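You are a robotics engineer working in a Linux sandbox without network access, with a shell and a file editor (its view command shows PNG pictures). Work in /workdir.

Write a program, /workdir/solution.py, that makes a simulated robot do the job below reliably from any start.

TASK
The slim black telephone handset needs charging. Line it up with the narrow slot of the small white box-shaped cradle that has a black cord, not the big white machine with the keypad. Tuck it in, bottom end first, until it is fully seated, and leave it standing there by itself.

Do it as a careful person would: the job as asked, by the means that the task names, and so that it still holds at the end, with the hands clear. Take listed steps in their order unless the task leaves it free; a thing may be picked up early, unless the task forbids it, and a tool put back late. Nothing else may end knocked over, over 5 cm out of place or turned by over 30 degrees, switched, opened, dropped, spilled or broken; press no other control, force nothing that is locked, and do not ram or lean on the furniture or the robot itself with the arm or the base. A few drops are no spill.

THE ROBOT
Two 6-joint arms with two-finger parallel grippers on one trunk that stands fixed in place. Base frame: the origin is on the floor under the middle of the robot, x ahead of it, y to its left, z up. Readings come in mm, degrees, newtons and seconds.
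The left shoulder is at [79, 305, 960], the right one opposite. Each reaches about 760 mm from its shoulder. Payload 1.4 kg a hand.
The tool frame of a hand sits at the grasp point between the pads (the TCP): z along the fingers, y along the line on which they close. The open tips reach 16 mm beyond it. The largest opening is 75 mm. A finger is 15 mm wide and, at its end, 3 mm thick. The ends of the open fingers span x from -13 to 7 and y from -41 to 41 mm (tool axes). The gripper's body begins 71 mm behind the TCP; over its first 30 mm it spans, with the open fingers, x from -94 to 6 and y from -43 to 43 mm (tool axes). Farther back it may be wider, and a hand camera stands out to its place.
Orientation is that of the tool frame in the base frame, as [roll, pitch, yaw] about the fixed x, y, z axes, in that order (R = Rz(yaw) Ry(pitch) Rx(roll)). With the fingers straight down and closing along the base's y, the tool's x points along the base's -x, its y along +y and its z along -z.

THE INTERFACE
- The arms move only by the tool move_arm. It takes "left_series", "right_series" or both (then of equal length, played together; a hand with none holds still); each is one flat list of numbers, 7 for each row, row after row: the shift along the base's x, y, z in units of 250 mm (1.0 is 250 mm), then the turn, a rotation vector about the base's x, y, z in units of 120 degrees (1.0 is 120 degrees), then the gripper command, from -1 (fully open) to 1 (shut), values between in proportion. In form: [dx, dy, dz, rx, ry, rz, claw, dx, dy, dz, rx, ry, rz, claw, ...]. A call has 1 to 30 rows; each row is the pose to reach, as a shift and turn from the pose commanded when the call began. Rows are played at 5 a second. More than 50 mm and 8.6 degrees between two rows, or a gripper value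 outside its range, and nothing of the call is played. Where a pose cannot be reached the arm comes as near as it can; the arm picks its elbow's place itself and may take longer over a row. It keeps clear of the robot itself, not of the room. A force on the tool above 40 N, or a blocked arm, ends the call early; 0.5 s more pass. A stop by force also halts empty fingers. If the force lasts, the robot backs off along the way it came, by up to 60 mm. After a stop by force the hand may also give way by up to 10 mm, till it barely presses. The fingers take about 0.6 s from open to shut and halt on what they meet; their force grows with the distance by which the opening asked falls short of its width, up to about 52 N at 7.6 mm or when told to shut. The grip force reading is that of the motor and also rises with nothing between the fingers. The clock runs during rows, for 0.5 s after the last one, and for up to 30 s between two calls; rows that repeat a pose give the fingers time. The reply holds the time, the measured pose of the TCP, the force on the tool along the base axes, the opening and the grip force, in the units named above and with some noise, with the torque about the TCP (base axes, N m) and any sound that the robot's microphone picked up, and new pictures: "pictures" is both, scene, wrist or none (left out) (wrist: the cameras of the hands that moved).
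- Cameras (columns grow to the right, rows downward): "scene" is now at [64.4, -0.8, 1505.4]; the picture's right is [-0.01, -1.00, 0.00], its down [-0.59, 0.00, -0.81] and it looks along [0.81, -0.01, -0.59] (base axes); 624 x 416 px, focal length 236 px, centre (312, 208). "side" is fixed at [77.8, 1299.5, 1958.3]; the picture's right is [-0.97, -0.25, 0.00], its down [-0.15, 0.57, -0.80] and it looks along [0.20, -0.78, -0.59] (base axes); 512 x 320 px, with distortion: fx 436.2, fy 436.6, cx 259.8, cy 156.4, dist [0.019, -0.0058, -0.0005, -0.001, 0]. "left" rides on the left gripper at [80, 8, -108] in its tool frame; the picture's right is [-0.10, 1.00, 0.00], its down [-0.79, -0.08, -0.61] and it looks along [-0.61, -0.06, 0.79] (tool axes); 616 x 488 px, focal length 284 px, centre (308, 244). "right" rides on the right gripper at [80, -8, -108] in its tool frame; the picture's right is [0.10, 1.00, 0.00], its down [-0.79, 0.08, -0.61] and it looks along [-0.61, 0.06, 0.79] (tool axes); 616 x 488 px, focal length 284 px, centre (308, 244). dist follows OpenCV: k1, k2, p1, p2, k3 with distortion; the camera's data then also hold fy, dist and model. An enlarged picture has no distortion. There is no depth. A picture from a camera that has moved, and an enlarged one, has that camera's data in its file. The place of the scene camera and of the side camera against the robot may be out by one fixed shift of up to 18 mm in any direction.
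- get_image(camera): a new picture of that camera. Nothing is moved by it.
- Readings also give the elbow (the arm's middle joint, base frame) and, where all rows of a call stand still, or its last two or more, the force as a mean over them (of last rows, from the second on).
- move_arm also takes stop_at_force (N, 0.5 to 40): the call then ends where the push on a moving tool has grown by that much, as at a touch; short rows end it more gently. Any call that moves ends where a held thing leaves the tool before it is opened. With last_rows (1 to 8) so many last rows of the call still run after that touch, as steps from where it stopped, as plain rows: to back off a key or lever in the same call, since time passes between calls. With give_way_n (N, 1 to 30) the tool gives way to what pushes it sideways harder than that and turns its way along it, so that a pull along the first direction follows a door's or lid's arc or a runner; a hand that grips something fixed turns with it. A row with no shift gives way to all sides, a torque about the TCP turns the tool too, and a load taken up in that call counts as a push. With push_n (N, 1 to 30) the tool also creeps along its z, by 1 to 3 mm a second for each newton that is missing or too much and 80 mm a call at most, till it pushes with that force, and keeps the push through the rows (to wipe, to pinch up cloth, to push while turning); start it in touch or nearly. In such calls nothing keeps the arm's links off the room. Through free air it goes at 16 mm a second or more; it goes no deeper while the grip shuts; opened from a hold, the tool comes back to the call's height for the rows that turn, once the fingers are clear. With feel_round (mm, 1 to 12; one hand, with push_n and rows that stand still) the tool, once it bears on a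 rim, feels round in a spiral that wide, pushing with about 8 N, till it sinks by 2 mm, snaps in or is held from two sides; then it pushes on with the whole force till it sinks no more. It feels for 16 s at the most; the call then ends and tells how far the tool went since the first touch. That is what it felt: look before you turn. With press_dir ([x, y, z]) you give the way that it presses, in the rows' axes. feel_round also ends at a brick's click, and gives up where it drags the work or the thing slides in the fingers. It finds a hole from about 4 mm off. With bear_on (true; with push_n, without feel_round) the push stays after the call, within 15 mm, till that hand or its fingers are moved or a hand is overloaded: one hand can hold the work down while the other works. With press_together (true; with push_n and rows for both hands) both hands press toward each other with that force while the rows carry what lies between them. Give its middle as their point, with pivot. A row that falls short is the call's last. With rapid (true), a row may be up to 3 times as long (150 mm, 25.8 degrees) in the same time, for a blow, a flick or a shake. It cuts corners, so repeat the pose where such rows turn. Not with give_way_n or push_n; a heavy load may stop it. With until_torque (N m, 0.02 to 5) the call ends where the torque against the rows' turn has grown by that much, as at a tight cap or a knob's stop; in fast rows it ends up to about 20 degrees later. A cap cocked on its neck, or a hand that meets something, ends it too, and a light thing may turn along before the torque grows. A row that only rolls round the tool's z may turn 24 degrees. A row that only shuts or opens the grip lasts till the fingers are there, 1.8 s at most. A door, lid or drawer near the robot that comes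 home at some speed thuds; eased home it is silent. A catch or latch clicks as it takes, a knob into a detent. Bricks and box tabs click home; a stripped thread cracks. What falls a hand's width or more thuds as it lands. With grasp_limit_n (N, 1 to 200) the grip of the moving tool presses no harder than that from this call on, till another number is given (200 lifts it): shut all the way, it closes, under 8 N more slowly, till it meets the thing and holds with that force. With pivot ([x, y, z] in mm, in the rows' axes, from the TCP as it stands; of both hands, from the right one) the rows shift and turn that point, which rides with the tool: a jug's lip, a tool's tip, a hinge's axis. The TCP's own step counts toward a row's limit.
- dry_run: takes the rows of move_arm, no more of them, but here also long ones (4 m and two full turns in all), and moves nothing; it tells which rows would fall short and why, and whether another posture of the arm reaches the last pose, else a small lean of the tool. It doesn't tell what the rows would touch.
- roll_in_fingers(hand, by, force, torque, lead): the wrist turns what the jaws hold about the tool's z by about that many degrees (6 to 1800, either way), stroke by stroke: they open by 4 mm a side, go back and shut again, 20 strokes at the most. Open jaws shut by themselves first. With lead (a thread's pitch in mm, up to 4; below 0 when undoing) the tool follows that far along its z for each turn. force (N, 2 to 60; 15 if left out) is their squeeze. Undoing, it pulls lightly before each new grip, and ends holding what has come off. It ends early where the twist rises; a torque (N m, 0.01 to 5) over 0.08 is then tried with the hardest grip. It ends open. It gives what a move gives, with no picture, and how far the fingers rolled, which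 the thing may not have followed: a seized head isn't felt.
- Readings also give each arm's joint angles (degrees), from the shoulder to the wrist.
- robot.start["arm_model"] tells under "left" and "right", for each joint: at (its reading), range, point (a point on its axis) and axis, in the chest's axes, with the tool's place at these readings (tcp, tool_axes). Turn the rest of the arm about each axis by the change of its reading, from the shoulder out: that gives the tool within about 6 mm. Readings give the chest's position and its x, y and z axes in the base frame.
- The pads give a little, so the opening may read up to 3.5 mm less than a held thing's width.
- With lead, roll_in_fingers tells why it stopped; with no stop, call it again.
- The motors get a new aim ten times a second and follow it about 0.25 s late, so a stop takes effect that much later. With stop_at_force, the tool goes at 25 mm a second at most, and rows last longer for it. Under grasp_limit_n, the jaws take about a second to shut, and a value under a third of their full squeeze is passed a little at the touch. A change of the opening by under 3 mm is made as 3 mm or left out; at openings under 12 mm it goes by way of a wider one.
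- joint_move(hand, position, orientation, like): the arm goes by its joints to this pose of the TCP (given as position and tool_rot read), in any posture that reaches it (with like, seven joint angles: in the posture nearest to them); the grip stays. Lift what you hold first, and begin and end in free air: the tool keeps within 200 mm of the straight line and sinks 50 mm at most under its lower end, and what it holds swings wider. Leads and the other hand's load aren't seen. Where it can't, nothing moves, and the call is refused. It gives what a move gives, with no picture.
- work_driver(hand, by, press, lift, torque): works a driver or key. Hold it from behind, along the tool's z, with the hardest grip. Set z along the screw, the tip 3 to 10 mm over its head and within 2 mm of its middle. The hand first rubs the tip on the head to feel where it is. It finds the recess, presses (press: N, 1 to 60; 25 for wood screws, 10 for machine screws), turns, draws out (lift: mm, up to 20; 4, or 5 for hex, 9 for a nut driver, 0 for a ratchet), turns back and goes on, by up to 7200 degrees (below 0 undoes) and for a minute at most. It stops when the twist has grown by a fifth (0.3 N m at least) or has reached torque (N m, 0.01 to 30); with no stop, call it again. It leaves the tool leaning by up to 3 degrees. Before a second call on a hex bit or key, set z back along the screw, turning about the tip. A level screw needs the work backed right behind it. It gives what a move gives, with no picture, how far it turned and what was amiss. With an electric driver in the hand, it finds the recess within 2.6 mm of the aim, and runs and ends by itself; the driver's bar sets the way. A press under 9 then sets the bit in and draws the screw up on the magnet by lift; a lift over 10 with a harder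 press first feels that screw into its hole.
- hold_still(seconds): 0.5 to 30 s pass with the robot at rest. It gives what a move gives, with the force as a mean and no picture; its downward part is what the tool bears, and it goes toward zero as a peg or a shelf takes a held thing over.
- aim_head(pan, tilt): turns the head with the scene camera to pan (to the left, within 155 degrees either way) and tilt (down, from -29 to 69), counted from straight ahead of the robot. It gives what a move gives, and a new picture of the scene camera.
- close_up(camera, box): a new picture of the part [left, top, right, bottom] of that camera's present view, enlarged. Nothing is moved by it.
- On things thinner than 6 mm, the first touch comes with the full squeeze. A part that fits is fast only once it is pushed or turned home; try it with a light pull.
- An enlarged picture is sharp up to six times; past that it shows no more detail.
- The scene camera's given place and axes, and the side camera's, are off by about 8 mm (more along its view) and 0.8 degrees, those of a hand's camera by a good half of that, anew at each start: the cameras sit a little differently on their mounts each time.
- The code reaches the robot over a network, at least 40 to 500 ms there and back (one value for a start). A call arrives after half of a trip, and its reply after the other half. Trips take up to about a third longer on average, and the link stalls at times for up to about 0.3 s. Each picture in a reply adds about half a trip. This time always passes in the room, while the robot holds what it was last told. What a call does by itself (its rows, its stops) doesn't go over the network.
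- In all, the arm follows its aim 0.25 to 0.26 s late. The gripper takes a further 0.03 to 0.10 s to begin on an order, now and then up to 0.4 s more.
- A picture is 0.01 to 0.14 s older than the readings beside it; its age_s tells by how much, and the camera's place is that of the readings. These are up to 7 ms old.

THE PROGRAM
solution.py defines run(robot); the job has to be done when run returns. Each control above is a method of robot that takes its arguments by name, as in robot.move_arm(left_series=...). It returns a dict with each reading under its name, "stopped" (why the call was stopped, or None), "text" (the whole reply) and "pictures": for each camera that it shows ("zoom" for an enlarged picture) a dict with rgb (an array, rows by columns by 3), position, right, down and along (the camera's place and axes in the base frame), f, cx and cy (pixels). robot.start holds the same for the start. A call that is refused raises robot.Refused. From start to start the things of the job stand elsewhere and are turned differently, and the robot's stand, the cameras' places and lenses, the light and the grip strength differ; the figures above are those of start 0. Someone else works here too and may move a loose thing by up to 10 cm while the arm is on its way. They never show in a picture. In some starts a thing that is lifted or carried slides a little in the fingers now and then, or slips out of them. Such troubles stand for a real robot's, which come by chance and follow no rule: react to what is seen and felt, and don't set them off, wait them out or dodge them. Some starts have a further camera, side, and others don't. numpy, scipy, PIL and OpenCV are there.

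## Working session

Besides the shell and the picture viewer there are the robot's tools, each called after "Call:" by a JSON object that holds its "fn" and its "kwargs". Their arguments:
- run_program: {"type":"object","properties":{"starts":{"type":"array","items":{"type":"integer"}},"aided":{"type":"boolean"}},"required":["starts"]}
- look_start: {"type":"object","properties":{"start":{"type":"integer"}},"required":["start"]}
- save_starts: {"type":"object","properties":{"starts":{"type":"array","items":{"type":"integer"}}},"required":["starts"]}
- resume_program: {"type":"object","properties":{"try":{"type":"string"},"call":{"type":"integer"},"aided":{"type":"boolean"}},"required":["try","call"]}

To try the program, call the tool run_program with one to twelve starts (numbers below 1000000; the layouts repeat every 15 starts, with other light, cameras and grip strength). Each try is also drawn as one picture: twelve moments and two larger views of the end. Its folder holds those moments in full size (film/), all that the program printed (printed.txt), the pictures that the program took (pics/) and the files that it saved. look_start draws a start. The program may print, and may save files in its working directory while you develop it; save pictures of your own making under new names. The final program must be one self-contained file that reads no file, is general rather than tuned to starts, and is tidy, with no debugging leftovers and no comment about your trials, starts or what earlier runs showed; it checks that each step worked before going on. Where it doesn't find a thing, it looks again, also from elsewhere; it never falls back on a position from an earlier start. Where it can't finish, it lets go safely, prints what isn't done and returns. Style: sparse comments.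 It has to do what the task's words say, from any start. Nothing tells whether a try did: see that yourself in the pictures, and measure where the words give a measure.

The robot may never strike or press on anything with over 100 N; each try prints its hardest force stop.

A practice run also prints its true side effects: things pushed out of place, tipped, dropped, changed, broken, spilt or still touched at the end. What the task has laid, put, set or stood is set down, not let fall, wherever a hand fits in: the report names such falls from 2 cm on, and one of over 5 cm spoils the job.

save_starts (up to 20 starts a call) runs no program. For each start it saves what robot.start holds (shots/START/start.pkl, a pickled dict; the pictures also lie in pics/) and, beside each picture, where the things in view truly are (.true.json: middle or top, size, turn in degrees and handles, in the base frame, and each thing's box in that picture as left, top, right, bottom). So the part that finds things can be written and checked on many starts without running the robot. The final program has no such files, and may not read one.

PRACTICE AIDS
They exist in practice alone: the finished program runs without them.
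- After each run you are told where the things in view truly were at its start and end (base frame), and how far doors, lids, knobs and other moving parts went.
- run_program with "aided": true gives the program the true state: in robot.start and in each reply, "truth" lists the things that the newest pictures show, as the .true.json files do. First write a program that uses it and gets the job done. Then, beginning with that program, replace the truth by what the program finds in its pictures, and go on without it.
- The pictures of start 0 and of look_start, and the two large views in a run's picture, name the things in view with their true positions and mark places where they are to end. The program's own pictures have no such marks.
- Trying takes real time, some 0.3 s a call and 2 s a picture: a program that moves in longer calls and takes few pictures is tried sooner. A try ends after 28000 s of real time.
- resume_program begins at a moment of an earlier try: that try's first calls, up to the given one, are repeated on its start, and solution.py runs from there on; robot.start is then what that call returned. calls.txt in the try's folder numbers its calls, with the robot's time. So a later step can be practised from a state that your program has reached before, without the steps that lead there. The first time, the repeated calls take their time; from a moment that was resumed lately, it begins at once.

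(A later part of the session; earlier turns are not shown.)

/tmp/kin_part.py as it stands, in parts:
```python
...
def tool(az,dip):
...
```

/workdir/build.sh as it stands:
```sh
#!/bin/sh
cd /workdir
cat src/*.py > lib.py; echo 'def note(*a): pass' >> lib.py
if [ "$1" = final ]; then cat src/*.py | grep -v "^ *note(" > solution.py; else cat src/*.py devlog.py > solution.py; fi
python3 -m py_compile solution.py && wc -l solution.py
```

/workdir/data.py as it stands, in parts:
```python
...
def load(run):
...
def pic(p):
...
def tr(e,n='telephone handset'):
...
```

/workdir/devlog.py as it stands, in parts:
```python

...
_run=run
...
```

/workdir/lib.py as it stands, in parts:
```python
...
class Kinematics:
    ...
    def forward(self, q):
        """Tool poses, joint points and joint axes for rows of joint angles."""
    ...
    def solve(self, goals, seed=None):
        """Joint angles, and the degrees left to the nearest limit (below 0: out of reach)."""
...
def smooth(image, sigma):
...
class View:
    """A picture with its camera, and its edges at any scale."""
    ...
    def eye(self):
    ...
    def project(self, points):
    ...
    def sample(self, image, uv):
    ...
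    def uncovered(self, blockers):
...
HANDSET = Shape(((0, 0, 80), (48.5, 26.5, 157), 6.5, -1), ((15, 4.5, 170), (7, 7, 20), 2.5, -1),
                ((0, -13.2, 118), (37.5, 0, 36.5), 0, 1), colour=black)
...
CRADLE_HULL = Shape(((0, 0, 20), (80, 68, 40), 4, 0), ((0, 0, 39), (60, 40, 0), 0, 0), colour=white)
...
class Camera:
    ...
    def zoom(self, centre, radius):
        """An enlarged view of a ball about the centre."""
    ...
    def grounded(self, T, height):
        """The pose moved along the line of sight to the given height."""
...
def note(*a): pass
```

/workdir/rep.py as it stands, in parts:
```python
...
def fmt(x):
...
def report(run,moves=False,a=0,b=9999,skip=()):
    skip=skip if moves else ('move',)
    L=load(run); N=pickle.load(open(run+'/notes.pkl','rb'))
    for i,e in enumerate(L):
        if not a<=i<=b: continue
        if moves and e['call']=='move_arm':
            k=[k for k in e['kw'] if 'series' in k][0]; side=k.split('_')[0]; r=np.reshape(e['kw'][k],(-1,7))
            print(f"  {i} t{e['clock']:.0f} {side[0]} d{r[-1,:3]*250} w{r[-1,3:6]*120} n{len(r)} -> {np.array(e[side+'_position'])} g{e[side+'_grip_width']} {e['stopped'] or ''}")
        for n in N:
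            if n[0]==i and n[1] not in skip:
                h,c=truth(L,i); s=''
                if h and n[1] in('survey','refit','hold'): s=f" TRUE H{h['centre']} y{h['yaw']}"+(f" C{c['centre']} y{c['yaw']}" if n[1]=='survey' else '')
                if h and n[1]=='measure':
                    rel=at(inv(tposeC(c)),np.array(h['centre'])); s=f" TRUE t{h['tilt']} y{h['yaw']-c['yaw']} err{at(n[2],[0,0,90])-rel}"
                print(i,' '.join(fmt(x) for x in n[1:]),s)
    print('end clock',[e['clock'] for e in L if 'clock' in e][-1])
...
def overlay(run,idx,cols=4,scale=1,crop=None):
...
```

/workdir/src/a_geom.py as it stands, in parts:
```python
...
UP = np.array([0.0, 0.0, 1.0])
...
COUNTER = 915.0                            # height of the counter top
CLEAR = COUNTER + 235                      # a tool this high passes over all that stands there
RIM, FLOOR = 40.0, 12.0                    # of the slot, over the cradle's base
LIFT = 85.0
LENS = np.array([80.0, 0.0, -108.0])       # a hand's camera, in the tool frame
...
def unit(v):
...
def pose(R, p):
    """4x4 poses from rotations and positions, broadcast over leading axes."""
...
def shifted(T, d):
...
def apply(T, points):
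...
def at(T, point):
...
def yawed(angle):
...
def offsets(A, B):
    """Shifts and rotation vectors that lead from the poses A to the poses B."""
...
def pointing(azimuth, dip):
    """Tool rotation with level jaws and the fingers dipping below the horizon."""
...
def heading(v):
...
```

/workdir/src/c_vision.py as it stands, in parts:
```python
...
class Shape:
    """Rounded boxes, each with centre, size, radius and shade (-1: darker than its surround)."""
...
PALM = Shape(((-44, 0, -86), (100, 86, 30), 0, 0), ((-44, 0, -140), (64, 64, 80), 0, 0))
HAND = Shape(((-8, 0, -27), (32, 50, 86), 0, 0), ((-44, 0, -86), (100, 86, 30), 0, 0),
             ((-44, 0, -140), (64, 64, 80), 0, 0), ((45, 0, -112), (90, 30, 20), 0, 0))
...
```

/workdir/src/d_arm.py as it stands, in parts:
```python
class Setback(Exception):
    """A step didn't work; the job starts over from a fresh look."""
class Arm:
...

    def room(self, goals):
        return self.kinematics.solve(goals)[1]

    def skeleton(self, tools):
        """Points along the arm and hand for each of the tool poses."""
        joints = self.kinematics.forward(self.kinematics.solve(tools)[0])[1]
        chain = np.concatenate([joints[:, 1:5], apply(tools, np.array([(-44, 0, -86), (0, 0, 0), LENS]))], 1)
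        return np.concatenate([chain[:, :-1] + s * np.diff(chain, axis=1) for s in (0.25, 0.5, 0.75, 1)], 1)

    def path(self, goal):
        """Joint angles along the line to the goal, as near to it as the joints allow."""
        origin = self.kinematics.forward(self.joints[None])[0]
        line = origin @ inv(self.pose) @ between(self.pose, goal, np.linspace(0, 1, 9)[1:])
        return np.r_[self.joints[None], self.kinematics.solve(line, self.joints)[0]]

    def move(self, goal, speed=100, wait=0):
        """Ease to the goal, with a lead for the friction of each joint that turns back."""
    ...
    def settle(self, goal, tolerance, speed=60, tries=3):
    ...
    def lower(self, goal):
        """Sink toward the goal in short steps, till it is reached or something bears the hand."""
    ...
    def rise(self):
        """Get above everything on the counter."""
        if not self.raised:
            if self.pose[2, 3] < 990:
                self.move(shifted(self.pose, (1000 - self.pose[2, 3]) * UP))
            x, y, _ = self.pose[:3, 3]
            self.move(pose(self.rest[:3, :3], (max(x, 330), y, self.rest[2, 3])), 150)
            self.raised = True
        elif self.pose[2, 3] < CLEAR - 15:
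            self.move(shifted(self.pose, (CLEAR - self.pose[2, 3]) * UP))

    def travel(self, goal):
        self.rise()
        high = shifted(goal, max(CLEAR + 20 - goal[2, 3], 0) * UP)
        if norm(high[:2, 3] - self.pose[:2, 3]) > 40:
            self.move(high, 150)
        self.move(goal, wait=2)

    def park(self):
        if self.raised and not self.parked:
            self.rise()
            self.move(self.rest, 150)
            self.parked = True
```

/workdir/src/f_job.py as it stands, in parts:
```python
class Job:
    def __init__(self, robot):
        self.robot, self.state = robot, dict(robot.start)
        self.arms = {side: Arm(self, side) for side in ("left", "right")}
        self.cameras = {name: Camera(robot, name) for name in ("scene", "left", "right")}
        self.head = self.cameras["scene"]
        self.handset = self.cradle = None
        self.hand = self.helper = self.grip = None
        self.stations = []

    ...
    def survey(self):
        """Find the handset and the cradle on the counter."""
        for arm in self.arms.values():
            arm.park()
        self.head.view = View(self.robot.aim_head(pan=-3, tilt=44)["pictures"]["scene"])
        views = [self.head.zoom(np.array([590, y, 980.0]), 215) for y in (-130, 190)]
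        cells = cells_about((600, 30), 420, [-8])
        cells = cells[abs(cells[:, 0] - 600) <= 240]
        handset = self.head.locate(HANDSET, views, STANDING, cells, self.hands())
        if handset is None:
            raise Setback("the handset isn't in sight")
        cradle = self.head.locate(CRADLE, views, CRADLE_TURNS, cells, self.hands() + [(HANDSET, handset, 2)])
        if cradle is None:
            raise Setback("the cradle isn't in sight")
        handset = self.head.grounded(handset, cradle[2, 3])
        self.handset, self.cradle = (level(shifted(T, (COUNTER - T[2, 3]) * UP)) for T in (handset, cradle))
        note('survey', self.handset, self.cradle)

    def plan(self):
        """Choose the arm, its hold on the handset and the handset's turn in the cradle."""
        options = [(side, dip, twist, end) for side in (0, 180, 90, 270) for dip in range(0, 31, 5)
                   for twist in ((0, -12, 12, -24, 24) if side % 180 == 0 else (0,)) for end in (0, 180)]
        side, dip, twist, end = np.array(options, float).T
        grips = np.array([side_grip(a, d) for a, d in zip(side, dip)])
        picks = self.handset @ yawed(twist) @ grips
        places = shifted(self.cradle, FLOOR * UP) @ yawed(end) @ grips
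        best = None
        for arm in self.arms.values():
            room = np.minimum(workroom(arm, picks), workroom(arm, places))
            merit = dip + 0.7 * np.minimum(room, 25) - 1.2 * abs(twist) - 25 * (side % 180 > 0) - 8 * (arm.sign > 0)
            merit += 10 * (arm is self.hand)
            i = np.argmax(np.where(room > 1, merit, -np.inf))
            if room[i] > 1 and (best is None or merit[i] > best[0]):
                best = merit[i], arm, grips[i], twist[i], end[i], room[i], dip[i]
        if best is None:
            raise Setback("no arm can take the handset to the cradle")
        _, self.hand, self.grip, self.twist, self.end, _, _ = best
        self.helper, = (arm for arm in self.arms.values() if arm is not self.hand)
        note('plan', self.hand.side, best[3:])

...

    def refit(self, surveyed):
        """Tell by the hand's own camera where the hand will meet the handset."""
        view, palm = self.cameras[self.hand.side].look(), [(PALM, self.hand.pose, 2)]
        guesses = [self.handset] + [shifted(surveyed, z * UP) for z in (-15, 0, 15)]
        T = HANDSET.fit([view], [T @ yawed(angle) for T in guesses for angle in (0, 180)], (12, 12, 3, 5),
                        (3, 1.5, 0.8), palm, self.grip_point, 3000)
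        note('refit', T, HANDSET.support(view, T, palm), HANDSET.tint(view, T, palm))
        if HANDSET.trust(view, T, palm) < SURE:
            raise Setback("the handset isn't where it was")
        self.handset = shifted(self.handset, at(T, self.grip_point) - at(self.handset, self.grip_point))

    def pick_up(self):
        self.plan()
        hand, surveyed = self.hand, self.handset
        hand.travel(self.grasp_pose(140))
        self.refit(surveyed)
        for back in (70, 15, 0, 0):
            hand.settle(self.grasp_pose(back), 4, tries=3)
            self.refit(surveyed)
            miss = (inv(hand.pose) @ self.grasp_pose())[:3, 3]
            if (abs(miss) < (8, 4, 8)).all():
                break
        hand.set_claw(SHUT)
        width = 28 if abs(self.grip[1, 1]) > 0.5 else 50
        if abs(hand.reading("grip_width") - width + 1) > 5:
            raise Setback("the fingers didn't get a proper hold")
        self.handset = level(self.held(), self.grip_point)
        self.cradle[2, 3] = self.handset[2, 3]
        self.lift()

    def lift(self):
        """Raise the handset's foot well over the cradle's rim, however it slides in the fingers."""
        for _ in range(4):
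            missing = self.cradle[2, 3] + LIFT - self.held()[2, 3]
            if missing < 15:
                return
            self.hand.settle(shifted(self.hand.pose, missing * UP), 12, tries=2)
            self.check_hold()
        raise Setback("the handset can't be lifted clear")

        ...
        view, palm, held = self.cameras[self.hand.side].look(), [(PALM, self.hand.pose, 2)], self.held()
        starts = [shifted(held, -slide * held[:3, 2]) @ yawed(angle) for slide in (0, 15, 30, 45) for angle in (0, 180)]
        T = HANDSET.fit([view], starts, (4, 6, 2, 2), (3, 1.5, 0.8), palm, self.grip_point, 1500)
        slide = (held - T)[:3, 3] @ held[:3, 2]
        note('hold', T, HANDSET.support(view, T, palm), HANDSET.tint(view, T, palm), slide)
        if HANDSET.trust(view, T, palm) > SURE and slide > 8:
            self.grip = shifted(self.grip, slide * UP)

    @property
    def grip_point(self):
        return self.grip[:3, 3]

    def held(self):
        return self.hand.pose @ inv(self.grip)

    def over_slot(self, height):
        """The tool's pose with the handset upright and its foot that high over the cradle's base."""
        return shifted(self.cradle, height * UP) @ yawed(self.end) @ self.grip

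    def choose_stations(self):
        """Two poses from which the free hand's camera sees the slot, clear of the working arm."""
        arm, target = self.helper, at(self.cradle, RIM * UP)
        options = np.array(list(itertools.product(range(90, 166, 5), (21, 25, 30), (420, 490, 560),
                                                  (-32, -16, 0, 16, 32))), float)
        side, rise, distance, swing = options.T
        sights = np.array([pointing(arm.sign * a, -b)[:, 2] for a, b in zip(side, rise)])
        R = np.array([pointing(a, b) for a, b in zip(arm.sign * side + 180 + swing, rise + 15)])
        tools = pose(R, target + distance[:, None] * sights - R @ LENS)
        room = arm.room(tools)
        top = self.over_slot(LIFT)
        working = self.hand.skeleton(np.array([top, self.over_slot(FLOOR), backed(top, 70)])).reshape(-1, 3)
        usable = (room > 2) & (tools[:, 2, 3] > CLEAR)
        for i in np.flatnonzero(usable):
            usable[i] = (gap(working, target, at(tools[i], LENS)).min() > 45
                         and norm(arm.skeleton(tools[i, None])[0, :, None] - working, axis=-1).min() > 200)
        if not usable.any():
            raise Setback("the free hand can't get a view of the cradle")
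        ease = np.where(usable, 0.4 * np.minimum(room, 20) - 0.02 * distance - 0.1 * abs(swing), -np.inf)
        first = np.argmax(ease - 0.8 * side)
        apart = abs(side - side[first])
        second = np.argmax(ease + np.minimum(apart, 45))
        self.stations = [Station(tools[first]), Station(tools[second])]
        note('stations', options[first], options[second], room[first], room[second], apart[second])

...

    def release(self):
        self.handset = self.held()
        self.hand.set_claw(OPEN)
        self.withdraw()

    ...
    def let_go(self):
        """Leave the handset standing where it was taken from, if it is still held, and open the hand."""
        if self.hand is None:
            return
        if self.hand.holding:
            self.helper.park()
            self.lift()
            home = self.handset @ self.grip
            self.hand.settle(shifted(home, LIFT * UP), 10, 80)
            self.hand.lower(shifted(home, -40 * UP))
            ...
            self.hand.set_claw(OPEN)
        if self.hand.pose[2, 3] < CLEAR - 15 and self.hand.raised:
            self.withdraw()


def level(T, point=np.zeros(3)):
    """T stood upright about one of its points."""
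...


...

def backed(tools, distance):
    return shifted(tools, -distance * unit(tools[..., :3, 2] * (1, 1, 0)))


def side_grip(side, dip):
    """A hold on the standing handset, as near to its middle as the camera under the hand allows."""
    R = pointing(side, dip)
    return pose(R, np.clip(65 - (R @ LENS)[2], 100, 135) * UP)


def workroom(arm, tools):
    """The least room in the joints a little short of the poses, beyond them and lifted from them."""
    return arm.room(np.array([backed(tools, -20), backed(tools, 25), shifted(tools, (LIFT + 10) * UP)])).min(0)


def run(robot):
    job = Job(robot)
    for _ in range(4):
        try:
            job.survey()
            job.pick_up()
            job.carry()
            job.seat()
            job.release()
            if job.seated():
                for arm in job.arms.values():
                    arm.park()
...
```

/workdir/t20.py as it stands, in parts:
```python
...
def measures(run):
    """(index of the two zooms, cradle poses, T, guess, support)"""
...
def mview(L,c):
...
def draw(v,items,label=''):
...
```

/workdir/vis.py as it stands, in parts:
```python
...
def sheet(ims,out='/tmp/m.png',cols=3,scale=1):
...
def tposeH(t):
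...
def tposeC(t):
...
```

View /tmp/m.png

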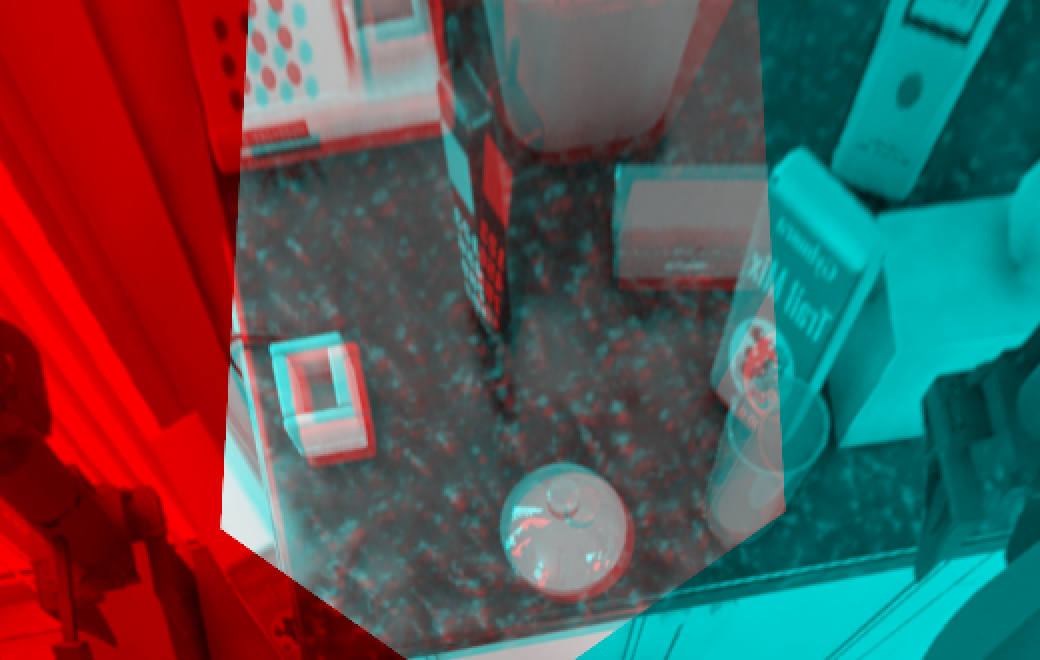

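```bash
cd /workdir && cat > src/e_space.py <<'E'


def relief(a, b, level, blockers):
    """Points on the counter and on what stands there, from the parallax between two views."""
    along = unit((b.eye - a.eye) * (1, 1, 0))
    v, u = np.mgrid[-360:360:2.0, -560:560:2.0]
    grid = (600, 130, level) + u[..., None] * along + v[..., None] * np.cross(UP, along)
    layers = [view.sample(np.dstack([16 * np.sqrt(smooth(view.rgb, 0.6)), view.uncovered(blockers)]), view.project(grid))
              for view in (a, b)]
    seen = np.minimum(layers[0][..., 3], layers[1][..., 3]) > 0.99
    first, second = (layer[..., :3].astype(np.uint8) for layer in layers)
    greys = [np.where(seen, image[..., 1], 110) for image in (first, second)]
    flow = cv2.DISOpticalFlow_create(cv2.DISOPTICAL_FLOW_PRESET_MEDIUM).calc(*greys, None)
    rows, columns = 8 * np.argwhere(seen[::8, ::8]).T
    marks = np.c_[columns, rows].astype(np.float32)
    warp = cv2.findHomography(marks + flow[rows, columns], marks, cv2.RANSAC, 0.4)[0]
    matcher = cv2.StereoSGBM_create(-8, 32, 5, P1=600, P2=3000, disp12MaxDiff=1, uniquenessRatio=8,
                                    speckleWindowSize=150, speckleRange=1, mode=cv2.STEREO_SGBM_MODE_HH)
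    parallax = matcher.compute(first, cv2.warpPerspective(second, warp, seen.shape[::-1])) / 8
    points = grid + (parallax / (norm(b.eye - a.eye) + parallax))[..., None] * (a.eye - grid)
    return points[seen] + (COUNTER - level) * UP


class Space:
    """The free space over the counter, in cubes of 10 mm."""

    def __init__(self, points):
        self.corner = np.array([150, -550, COUNTER - 15])
        count = np.histogramdd((points - self.corner) / 10, [range(81), range(126), range(36)])[0]
        solid = count[..., ::-1].cumsum(2)[..., ::-1] >= 6
        solid[..., :3] = solid[..., 3:4]
        self.distance = 10 * ndimage.distance_transform_edt(~solid)
        self.bare = ndimage.uniform_filter(1.0 * (count[..., :3].sum(2) > 10), 9) > 0.85

    def clearance(self, balls):
        """How far the balls (x, y, z, radius) keep from all that stands on the counter."""
        cubes = np.moveaxis((balls[..., :3] - self.corner) / 10 - 0.5, -1, 0)
        return (ndimage.map_coordinates(self.distance, cubes, order=1, mode="nearest") - balls[..., 3]).min(-1)

    def spots(self):
        """Places on the counter with room to stand the handset."""
        cubes = 5 * np.argwhere((self.bare & (self.distance[..., 2] > 55))[::5, ::5])
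        return np.c_[self.corner[:2] + 10 * cubes + 5, np.full(len(cubes), COUNTER)]
E
python3 - <<'E'
s=open('/workdir/src/d_arm.py').read()
a=s.index('    def skeleton('); b=s.index('    def path(')
s=s[:a]+'''    def skeleton(self, tools):
        """Balls (x, y, z, radius) along the arm and hand for each of the tool poses."""
        joints = self.kinematics.forward(self.kinematics.solve(tools)[0])[1]
        hand = apply(tools, np.array([(-44, 0, -86), (0, 0, 0), (0, 0, -108), LENS]))
        chain = np.dstack([np.concatenate([joints[:, 1:5], hand], 1),
                           np.tile([45, 45, 40, 40, 55, 35, 20, 20], (len(tools), 1))])
        return np.concatenate([chain[:, :-1] + s * np.diff(chain, axis=1) for s in (0.25, 0.5, 0.75, 1)], 1)

'''+s[b:]
s=s.replace('''        elif self.pose[2, 3] < CLEAR - 15:
            self.move(shifted(self.pose, (CLEAR - self.pose[2, 3]) * UP))
''','''        elif self.low:
            self.move(aloft(self.pose))
''')
s=s.replace('''        high = shifted(goal, max(CLEAR + 20 - goal[2, 3], 0) * UP)
        if norm(high[:2, 3] - self.pose[:2, 3]) > 40:
            self.move(high, 150)
        self.move(goal, wait=2)''','''        self.move(aloft(goal), 150)
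        self.move(goal, wait=2)''')
s=s.replace('''    def room(self''','''    @property
    def low(self):
        return (aloft(self.pose) - self.pose)[2, 3] > 15

    def room(self''')
s=s.replace('''        if self.raised and not self.parked:''','''        if not self.parked:''')
open('/workdir/src/d_arm.py','w').write(s)

s=open('/workdir/src/a_geom.py').read()
s=s.replace("# a tool this high passes over all that stands there","# a hand this high passes over all that stands there")
s+='''

def backed(tools, distance):
    return shifted(tools, -distance * unit(tools[..., :3, 2] * (1, 1, 0)))


def before(tools, distance):
    """Poses on the way in, which slants down by 45 degrees or as steeply as the fingers."""
    fall = np.clip(-tools[..., 2, 2:3], 0.5 ** 0.5, 1)
    return shifted(backed(tools, distance * np.sqrt(1 - fall ** 2)), distance * fall * UP)


def aloft(tool):
    return shifted(tool, max(CLEAR - min(tool[2, 3], at(tool, LENS)[2]), 0) * UP)


def level(T, point=np.zeros(3)):
    """T stood upright about one of its points."""
    R = yawed(heading(T[:3, 0]))[:3, :3]
    return pose(R, at(T, point) - R @ point)


def alike(T, other):
    """T or T turned half round its own axis, whichever is nearer to the other."""
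    return T if T[:3, 0] @ other[:3, 0] > 0 else T @ yawed(180)
'''
open('/workdir/src/a_geom.py','w').write(s)

s=open('/workdir/src/f_job.py').read()
a=s.index('def level('); b=s.index('def run(')
s=s[:a]+s[b:]
s='''

def side_grip(side, dip):
    """A hold on the standing handset, as near to its middle as the camera under the hand allows."""
    R = pointing(side, dip)
    return pose(R, np.clip(65 - (R @ LENS)[2], 100, 135) * UP)


GRIPS = np.array([side_grip(side, dip) for side in (0, 90, 180, 270) for dip in range(0, 31, 6)])
'''+s
a=s.index('    def plan('); b=s.index('    def refit(')
s=s[:a]+'''    def ease(self, places):
        """The degrees or millimetres to spare, for each arm, each place of the handset and each grip."""
        tools = places[:, None] @ GRIPS
        table = np.zeros((2,) + tools.shape[:2])
        for row, arm in zip(table, self.arms.values()):
            row[:] = np.minimum(arm.room(tools), 25)
            for probe in (backed(tools, -20), backed(tools, 25), shifted(tools, (LIFT + 10) * UP)):
                row[row > 0] = np.minimum(row[row > 0], arm.room(probe[row > 0]))
            for back in (0, 70, 140):
                balls = arm.skeleton(before(tools[row > 0], back))
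                row[row > 0] = np.minimum(row[row > 0], self.space.clearance(balls))
        return table

    def plan(self):
        """Choose an arm and a grip. Return a place to stand the handset first, if no grip does for both ends."""
        goals = shifted(self.cradle, FLOOR * UP) @ yawed(np.array([0, 180]))
        pick, put = self.ease(self.handset[None]), self.ease(goals)
        ease, cost = np.minimum(pick, put), 0
        direct = ease.max() > 6
        if not direct:
            goals = np.concatenate([shifted(yawed(np.arange(0, 360, 15)), spot) for spot in self.space.spots()])
            there = self.ease(goals)
            onward = np.minimum(there, put.max(1, keepdims=True)).max((0, 2))
            ease = np.minimum(np.minimum(pick, there), onward[:, None])
            shift, twist = offsets(self.handset, goals)
            cost = (0.04 * norm(shift, axis=1) + 0.05 * norm(twist, axis=1) - onward)[:, None]
        if ease.max() < 1:
            raise Setback("no arm can take the handset to the cradle")
        merit = np.where(ease > min(6, ease.max() - 1), ease - 35 * GRIPS[:, 2, 2] - cost, -np.inf)
        arm, goal, grip = np.unravel_index(np.argmax(merit), merit.shape)
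        self.hand, self.helper = np.roll(list(self.arms.values()), arm)
        self.grip = GRIPS[grip]
        note('plan', self.hand.side, direct, goals[goal], grip // 6 * 90, grip % 6 * 6, ease[arm, goal, grip])
        if direct:
            self.cradle = alike(self.cradle, goals[goal])
            return None
        return goals[goal]

    def grasp_pose(self, back=0.0):
        return before(self.handset @ self.grip, back)

'''+s[b:]
s=s.replace('''        self.plan()
        hand, surveyed''','''        hand, surveyed''')
s=s.replace(" @ yawed(self.end)","")
s=s.replace('''        handset = self.head.grounded(handset, cradle[2, 3])
''','''        handset = self.head.grounded(handset, cradle[2, 3])
        first = self.head.zoom(np.array([560, 90, 960.0]), 330)
        self.head.view = View(self.robot.aim_head(pan=38, tilt=44)["pictures"]["scene"])
        second = self.head.zoom(np.array([560, 90, 960.0]), 330)
        self.space = Space(relief(first, second, cradle[2, 3], [(HANDSET, handset, 18)]))
''')
s=s.replace("self.handset = self.cradle = None","self.handset = self.cradle = self.space = None")
s=s.replace(".reshape(-1, 3)\n        usable",".reshape(-1, 4)[:, :3]\n        usable")
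s=s.replace("[0, :, None] - working","[0, :, None, :3] - working")
s=s.replace('''            self.lift()
            home = self.handset @ self.grip
            self.hand.settle(shifted(home, LIFT * UP), 10, 80)
            self.hand.lower(shifted(home, -40 * UP))
''','''            self.lift()
            self.set_down(self.handset)
''')
s=s.replace("if self.hand.pose[2, 3] < CLEAR - 15 and self.hand.raised:","if self.hand.low:")
s=s.replace('''    def release(self):''','''    def set_down(self, place):
        self.hand.settle(shifted(place, LIFT * UP) @ self.grip, 10, 80)
        self.hand.settle(shifted(place, 30 * UP) @ self.grip, 5, 40, tries=2)
        self.hand.lower(shifted(place, -70 * UP) @ self.grip)
        self.release()

    def release(self):''')
s=s.replace('''            job.pick_up()
''','''            halfway = job.plan()
            job.pick_up()
            if halfway is not None:
                job.set_down(halfway)
                continue
''').replace("for _ in range(4):\n        try","for _ in range(7):\n        try")
open('/workdir/src/f_job.py','w').write(s)
E
./build.sh; cat > t24.py <<'E'
from rep import *
import time
def top(P,S,truth=(),marks=()):
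    im=np.zeros((330,520,3),'uint8'); Q=P[np.argsort(P[:,2])]; Q=Q[Q[:,2]>COUNTER-15]
    i=((900-Q[:,0])/2).astype(int); j=((600-Q[:,1])/2).astype(int); ok=(i>=0)&(i<330)&(j>=0)&(j<520)
    im[i[ok],j[ok]]=cv2.applyColorMap(np.clip((Q[ok,2]-COUNTER)*1.1+25,0,255).astype('uint8')[:,None],cv2.COLORMAP_TURBO)[:,0,::-1]
    f=lambda p:(int((600-p[1])/2),int((900-p[0])/2))
    for t in truth:
        if t.get('centre',[0,0,0])[2]>915: cv2.circle(im,f(t['centre']),3,(255,255,255),-1)
    for p in S.spots(): cv2.circle(im,f(p),2,(0,0,0),-1)
    for p in marks: cv2.circle(im,f(p),max(1,int(p[3]/2)),(255,0,255),1)
    return im
if __name__=='__main__':
    ims=[]; lib.note=lambda *a: print(' '.join(fmt(x) for x in a))
    for r in ('013_start56','013_start52','013_start45','013_start2'):
        L=load('runs/'+r); a,b=[View(pic(L[i]['pictures']['zoom'])) for i in (2,6)]
        class R: start=L[0]
        job=Job(R); job.handset=tposeH(tr(L[0])); job.cradle=tposeC(tr(L[0],'phone cradle'))
        t=time.time(); P=relief(a,b,905,[(HANDSET,shifted(job.handset,-10*UP),18)]); job.space=Space(P); t1=time.time(); job.plan(); print(t1-t,time.time()-t1)
        ims.append(top(P,job.space,L[0]['truth'],job.hand.skeleton(job.grasp_pose()[None])[0]))
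    sheet(ims,cols=2,scale=1.3)
E
python3 t24.py
```

```text
985 solution.py
plan right False <605.0 55.0 915.0 y135 t0.0,0.0> 270 0 8.52
0.22460150718688965 4.446964263916016
plan right True <550.0 -110.0 927.0 y0 t0.0,0.0> 0 0 22.54
0.2270052433013916 0.22733044624328613
plan right True <600.0 -160.0 927.0 y180 t0.0,0.0> 180 30 25.00
0.15758299827575684 0.10199117660522461
plan left True <550.0 -60.0 927.0 y0 t0.0,0.0> 0 12 25.00
0.1317126750946045 0.21549534797668457
```

View /tmp/m.png

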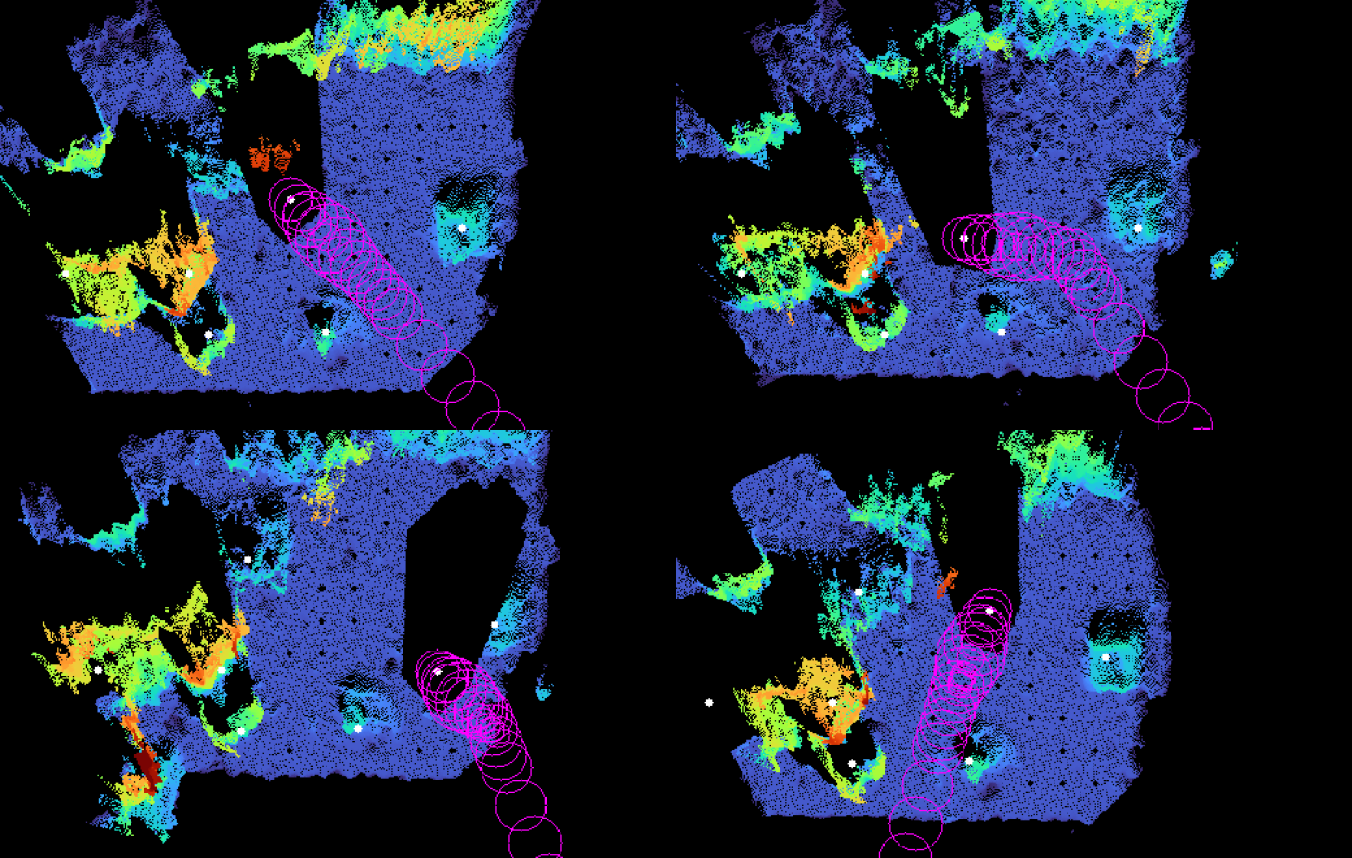

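```bash
cd /workdir && python3 - <<'E'
s=open('src/e_space.py').read()
s=s.replace('''    parallax = matcher.compute(first, cv2.warpPerspective(second, warp, seen.shape[::-1])) / 8
''','''    second = cv2.warpPerspective(second, warp, seen.shape[::-1])
    second[~seen] = first[~seen]
    parallax = matcher.compute(first, second) / 8
''').replace("> 55))","> 70))")
open('src/e_space.py','w').write(s)
s=open('src/f_job.py').read()
s=s.replace('''        self.space = Space(relief(first, second, cradle[2, 3], [(HANDSET, handset, 18)]))
''','''        points = relief(first, second, cradle[2, 3], [(HANDSET, handset, 15)])
        note('relief', points.astype('float16'))
        self.space = Space(points)
''')
open('src/f_job.py','w').write(s)
s=open('rep.py').read()
s=s.replace("skip=skip if moves else ('move',)","skip=('relief',) if moves else ('move','relief','cradle_view')")
open('rep.py','w').write(s)
E
./build.sh; python3 t24.py; python3 - <<'E'
import sys; sys.path.insert(0,'/workdir')
from t20 import *
ims=[]
for run,idx in (('runs/012_start45',61),('runs/012_start45',41)):
    L,M=measures(run)
    a,b,n=[m for m in M if m[2][0]==idx][0]
    for c in (a,b):
        v=mview(L,c); ims.append(draw(v,[(HANDSET,n[2],[(CRADLE_HULL,np.eye(4),0)])],f'{run[-2:]} {c[0]}')[:,130:490])
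sheet(ims,cols=4,scale=1,out='/tmp/m2.png')
overlay('runs/012_start45',[17,20,24,65],scale=.6)
a=Image.open('/tmp/m2.png');b=Image.open('/tmp/m.png'); W=Image.new('RGB',(max(a.width,b.width),a.height+b.height)); W.paste(a,(0,0)); W.paste(b,(0,a.height)); W.save('/tmp/m.png')
E
```

```text
989 solution.py
plan right False <355.0 5.0 915.0 y180 t0.0,0.0> 270 0 14.05
0.1642007827758789 3.4590811729431152
plan right True <550.0 -110.0 927.0 y0 t0.0,0.0> 0 0 22.54
0.1538388729095459 0.16375517845153809
plan right True <600.0 -160.0 927.0 y180 t0.0,0.0> 180 30 25.00
0.16152548789978027 0.10910844802856445
plan left True <550.0 -60.0 927.0 y0 t0.0,0.0> 0 12 25.00
0.1282210350036621 0.16504740715026855
```

View /tmp/m.png

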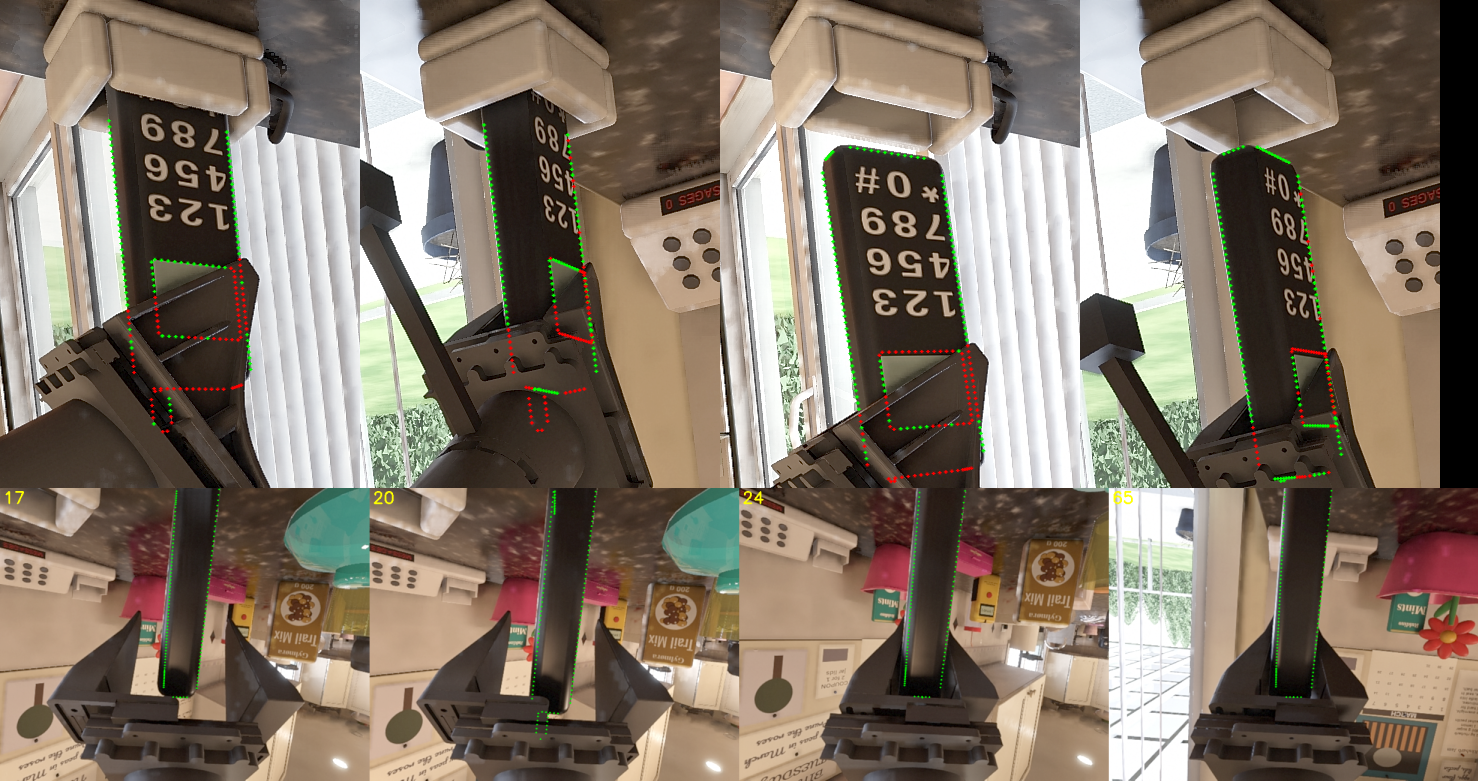

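```bash
cd /workdir && python3 - <<'E'
s=open('src/e_space.py').read()
s=s.replace("> 10), 9) > 0.85","> 10), 13) > 0.88")
open('src/e_space.py','w').write(s)
s=open('src/f_job.py').read()
s=s.replace("100, 135)","115, 135)")
open('src/f_job.py','w').write(s)
s=open('src/c_vision.py').read()
a=s.index("HAND = Shape"); b=s.index("STANDING,")
s=s[:a]+'''HAND = Shape(((-8, 0, -4), (34, 50, 40), 0, 0), ((-30, 0, -46), (78, 60, 50), 0, 0), ((-44, 0, -86), (100, 90, 36), 0, 0),
             ((-44, 0, -140), (70, 70, 80), 0, 0), ((45, 0, -112), (100, 34, 30), 0, 0))
'''+s[b:]
open('src/c_vision.py','w').write(s)
E
./build.sh; python3 t24.py
```

```text
989 solution.py
plan right False <355.0 5.0 915.0 y180 t0.0,0.0> 270 0 14.05
0.16427373886108398 2.816629648208618
plan right True <550.0 -110.0 927.0 y0 t0.0,0.0> 0 0 22.54
0.15351009368896484 0.18130826950073242
plan right True <600.0 -160.0 927.0 y180 t0.0,0.0> 180 30 25.00
0.1618800163269043 0.10517525672912598
plan left True <550.0 -60.0 927.0 y0 t0.0,0.0> 0 12 25.00
0.13524603843688965 0.1881415843963623
```

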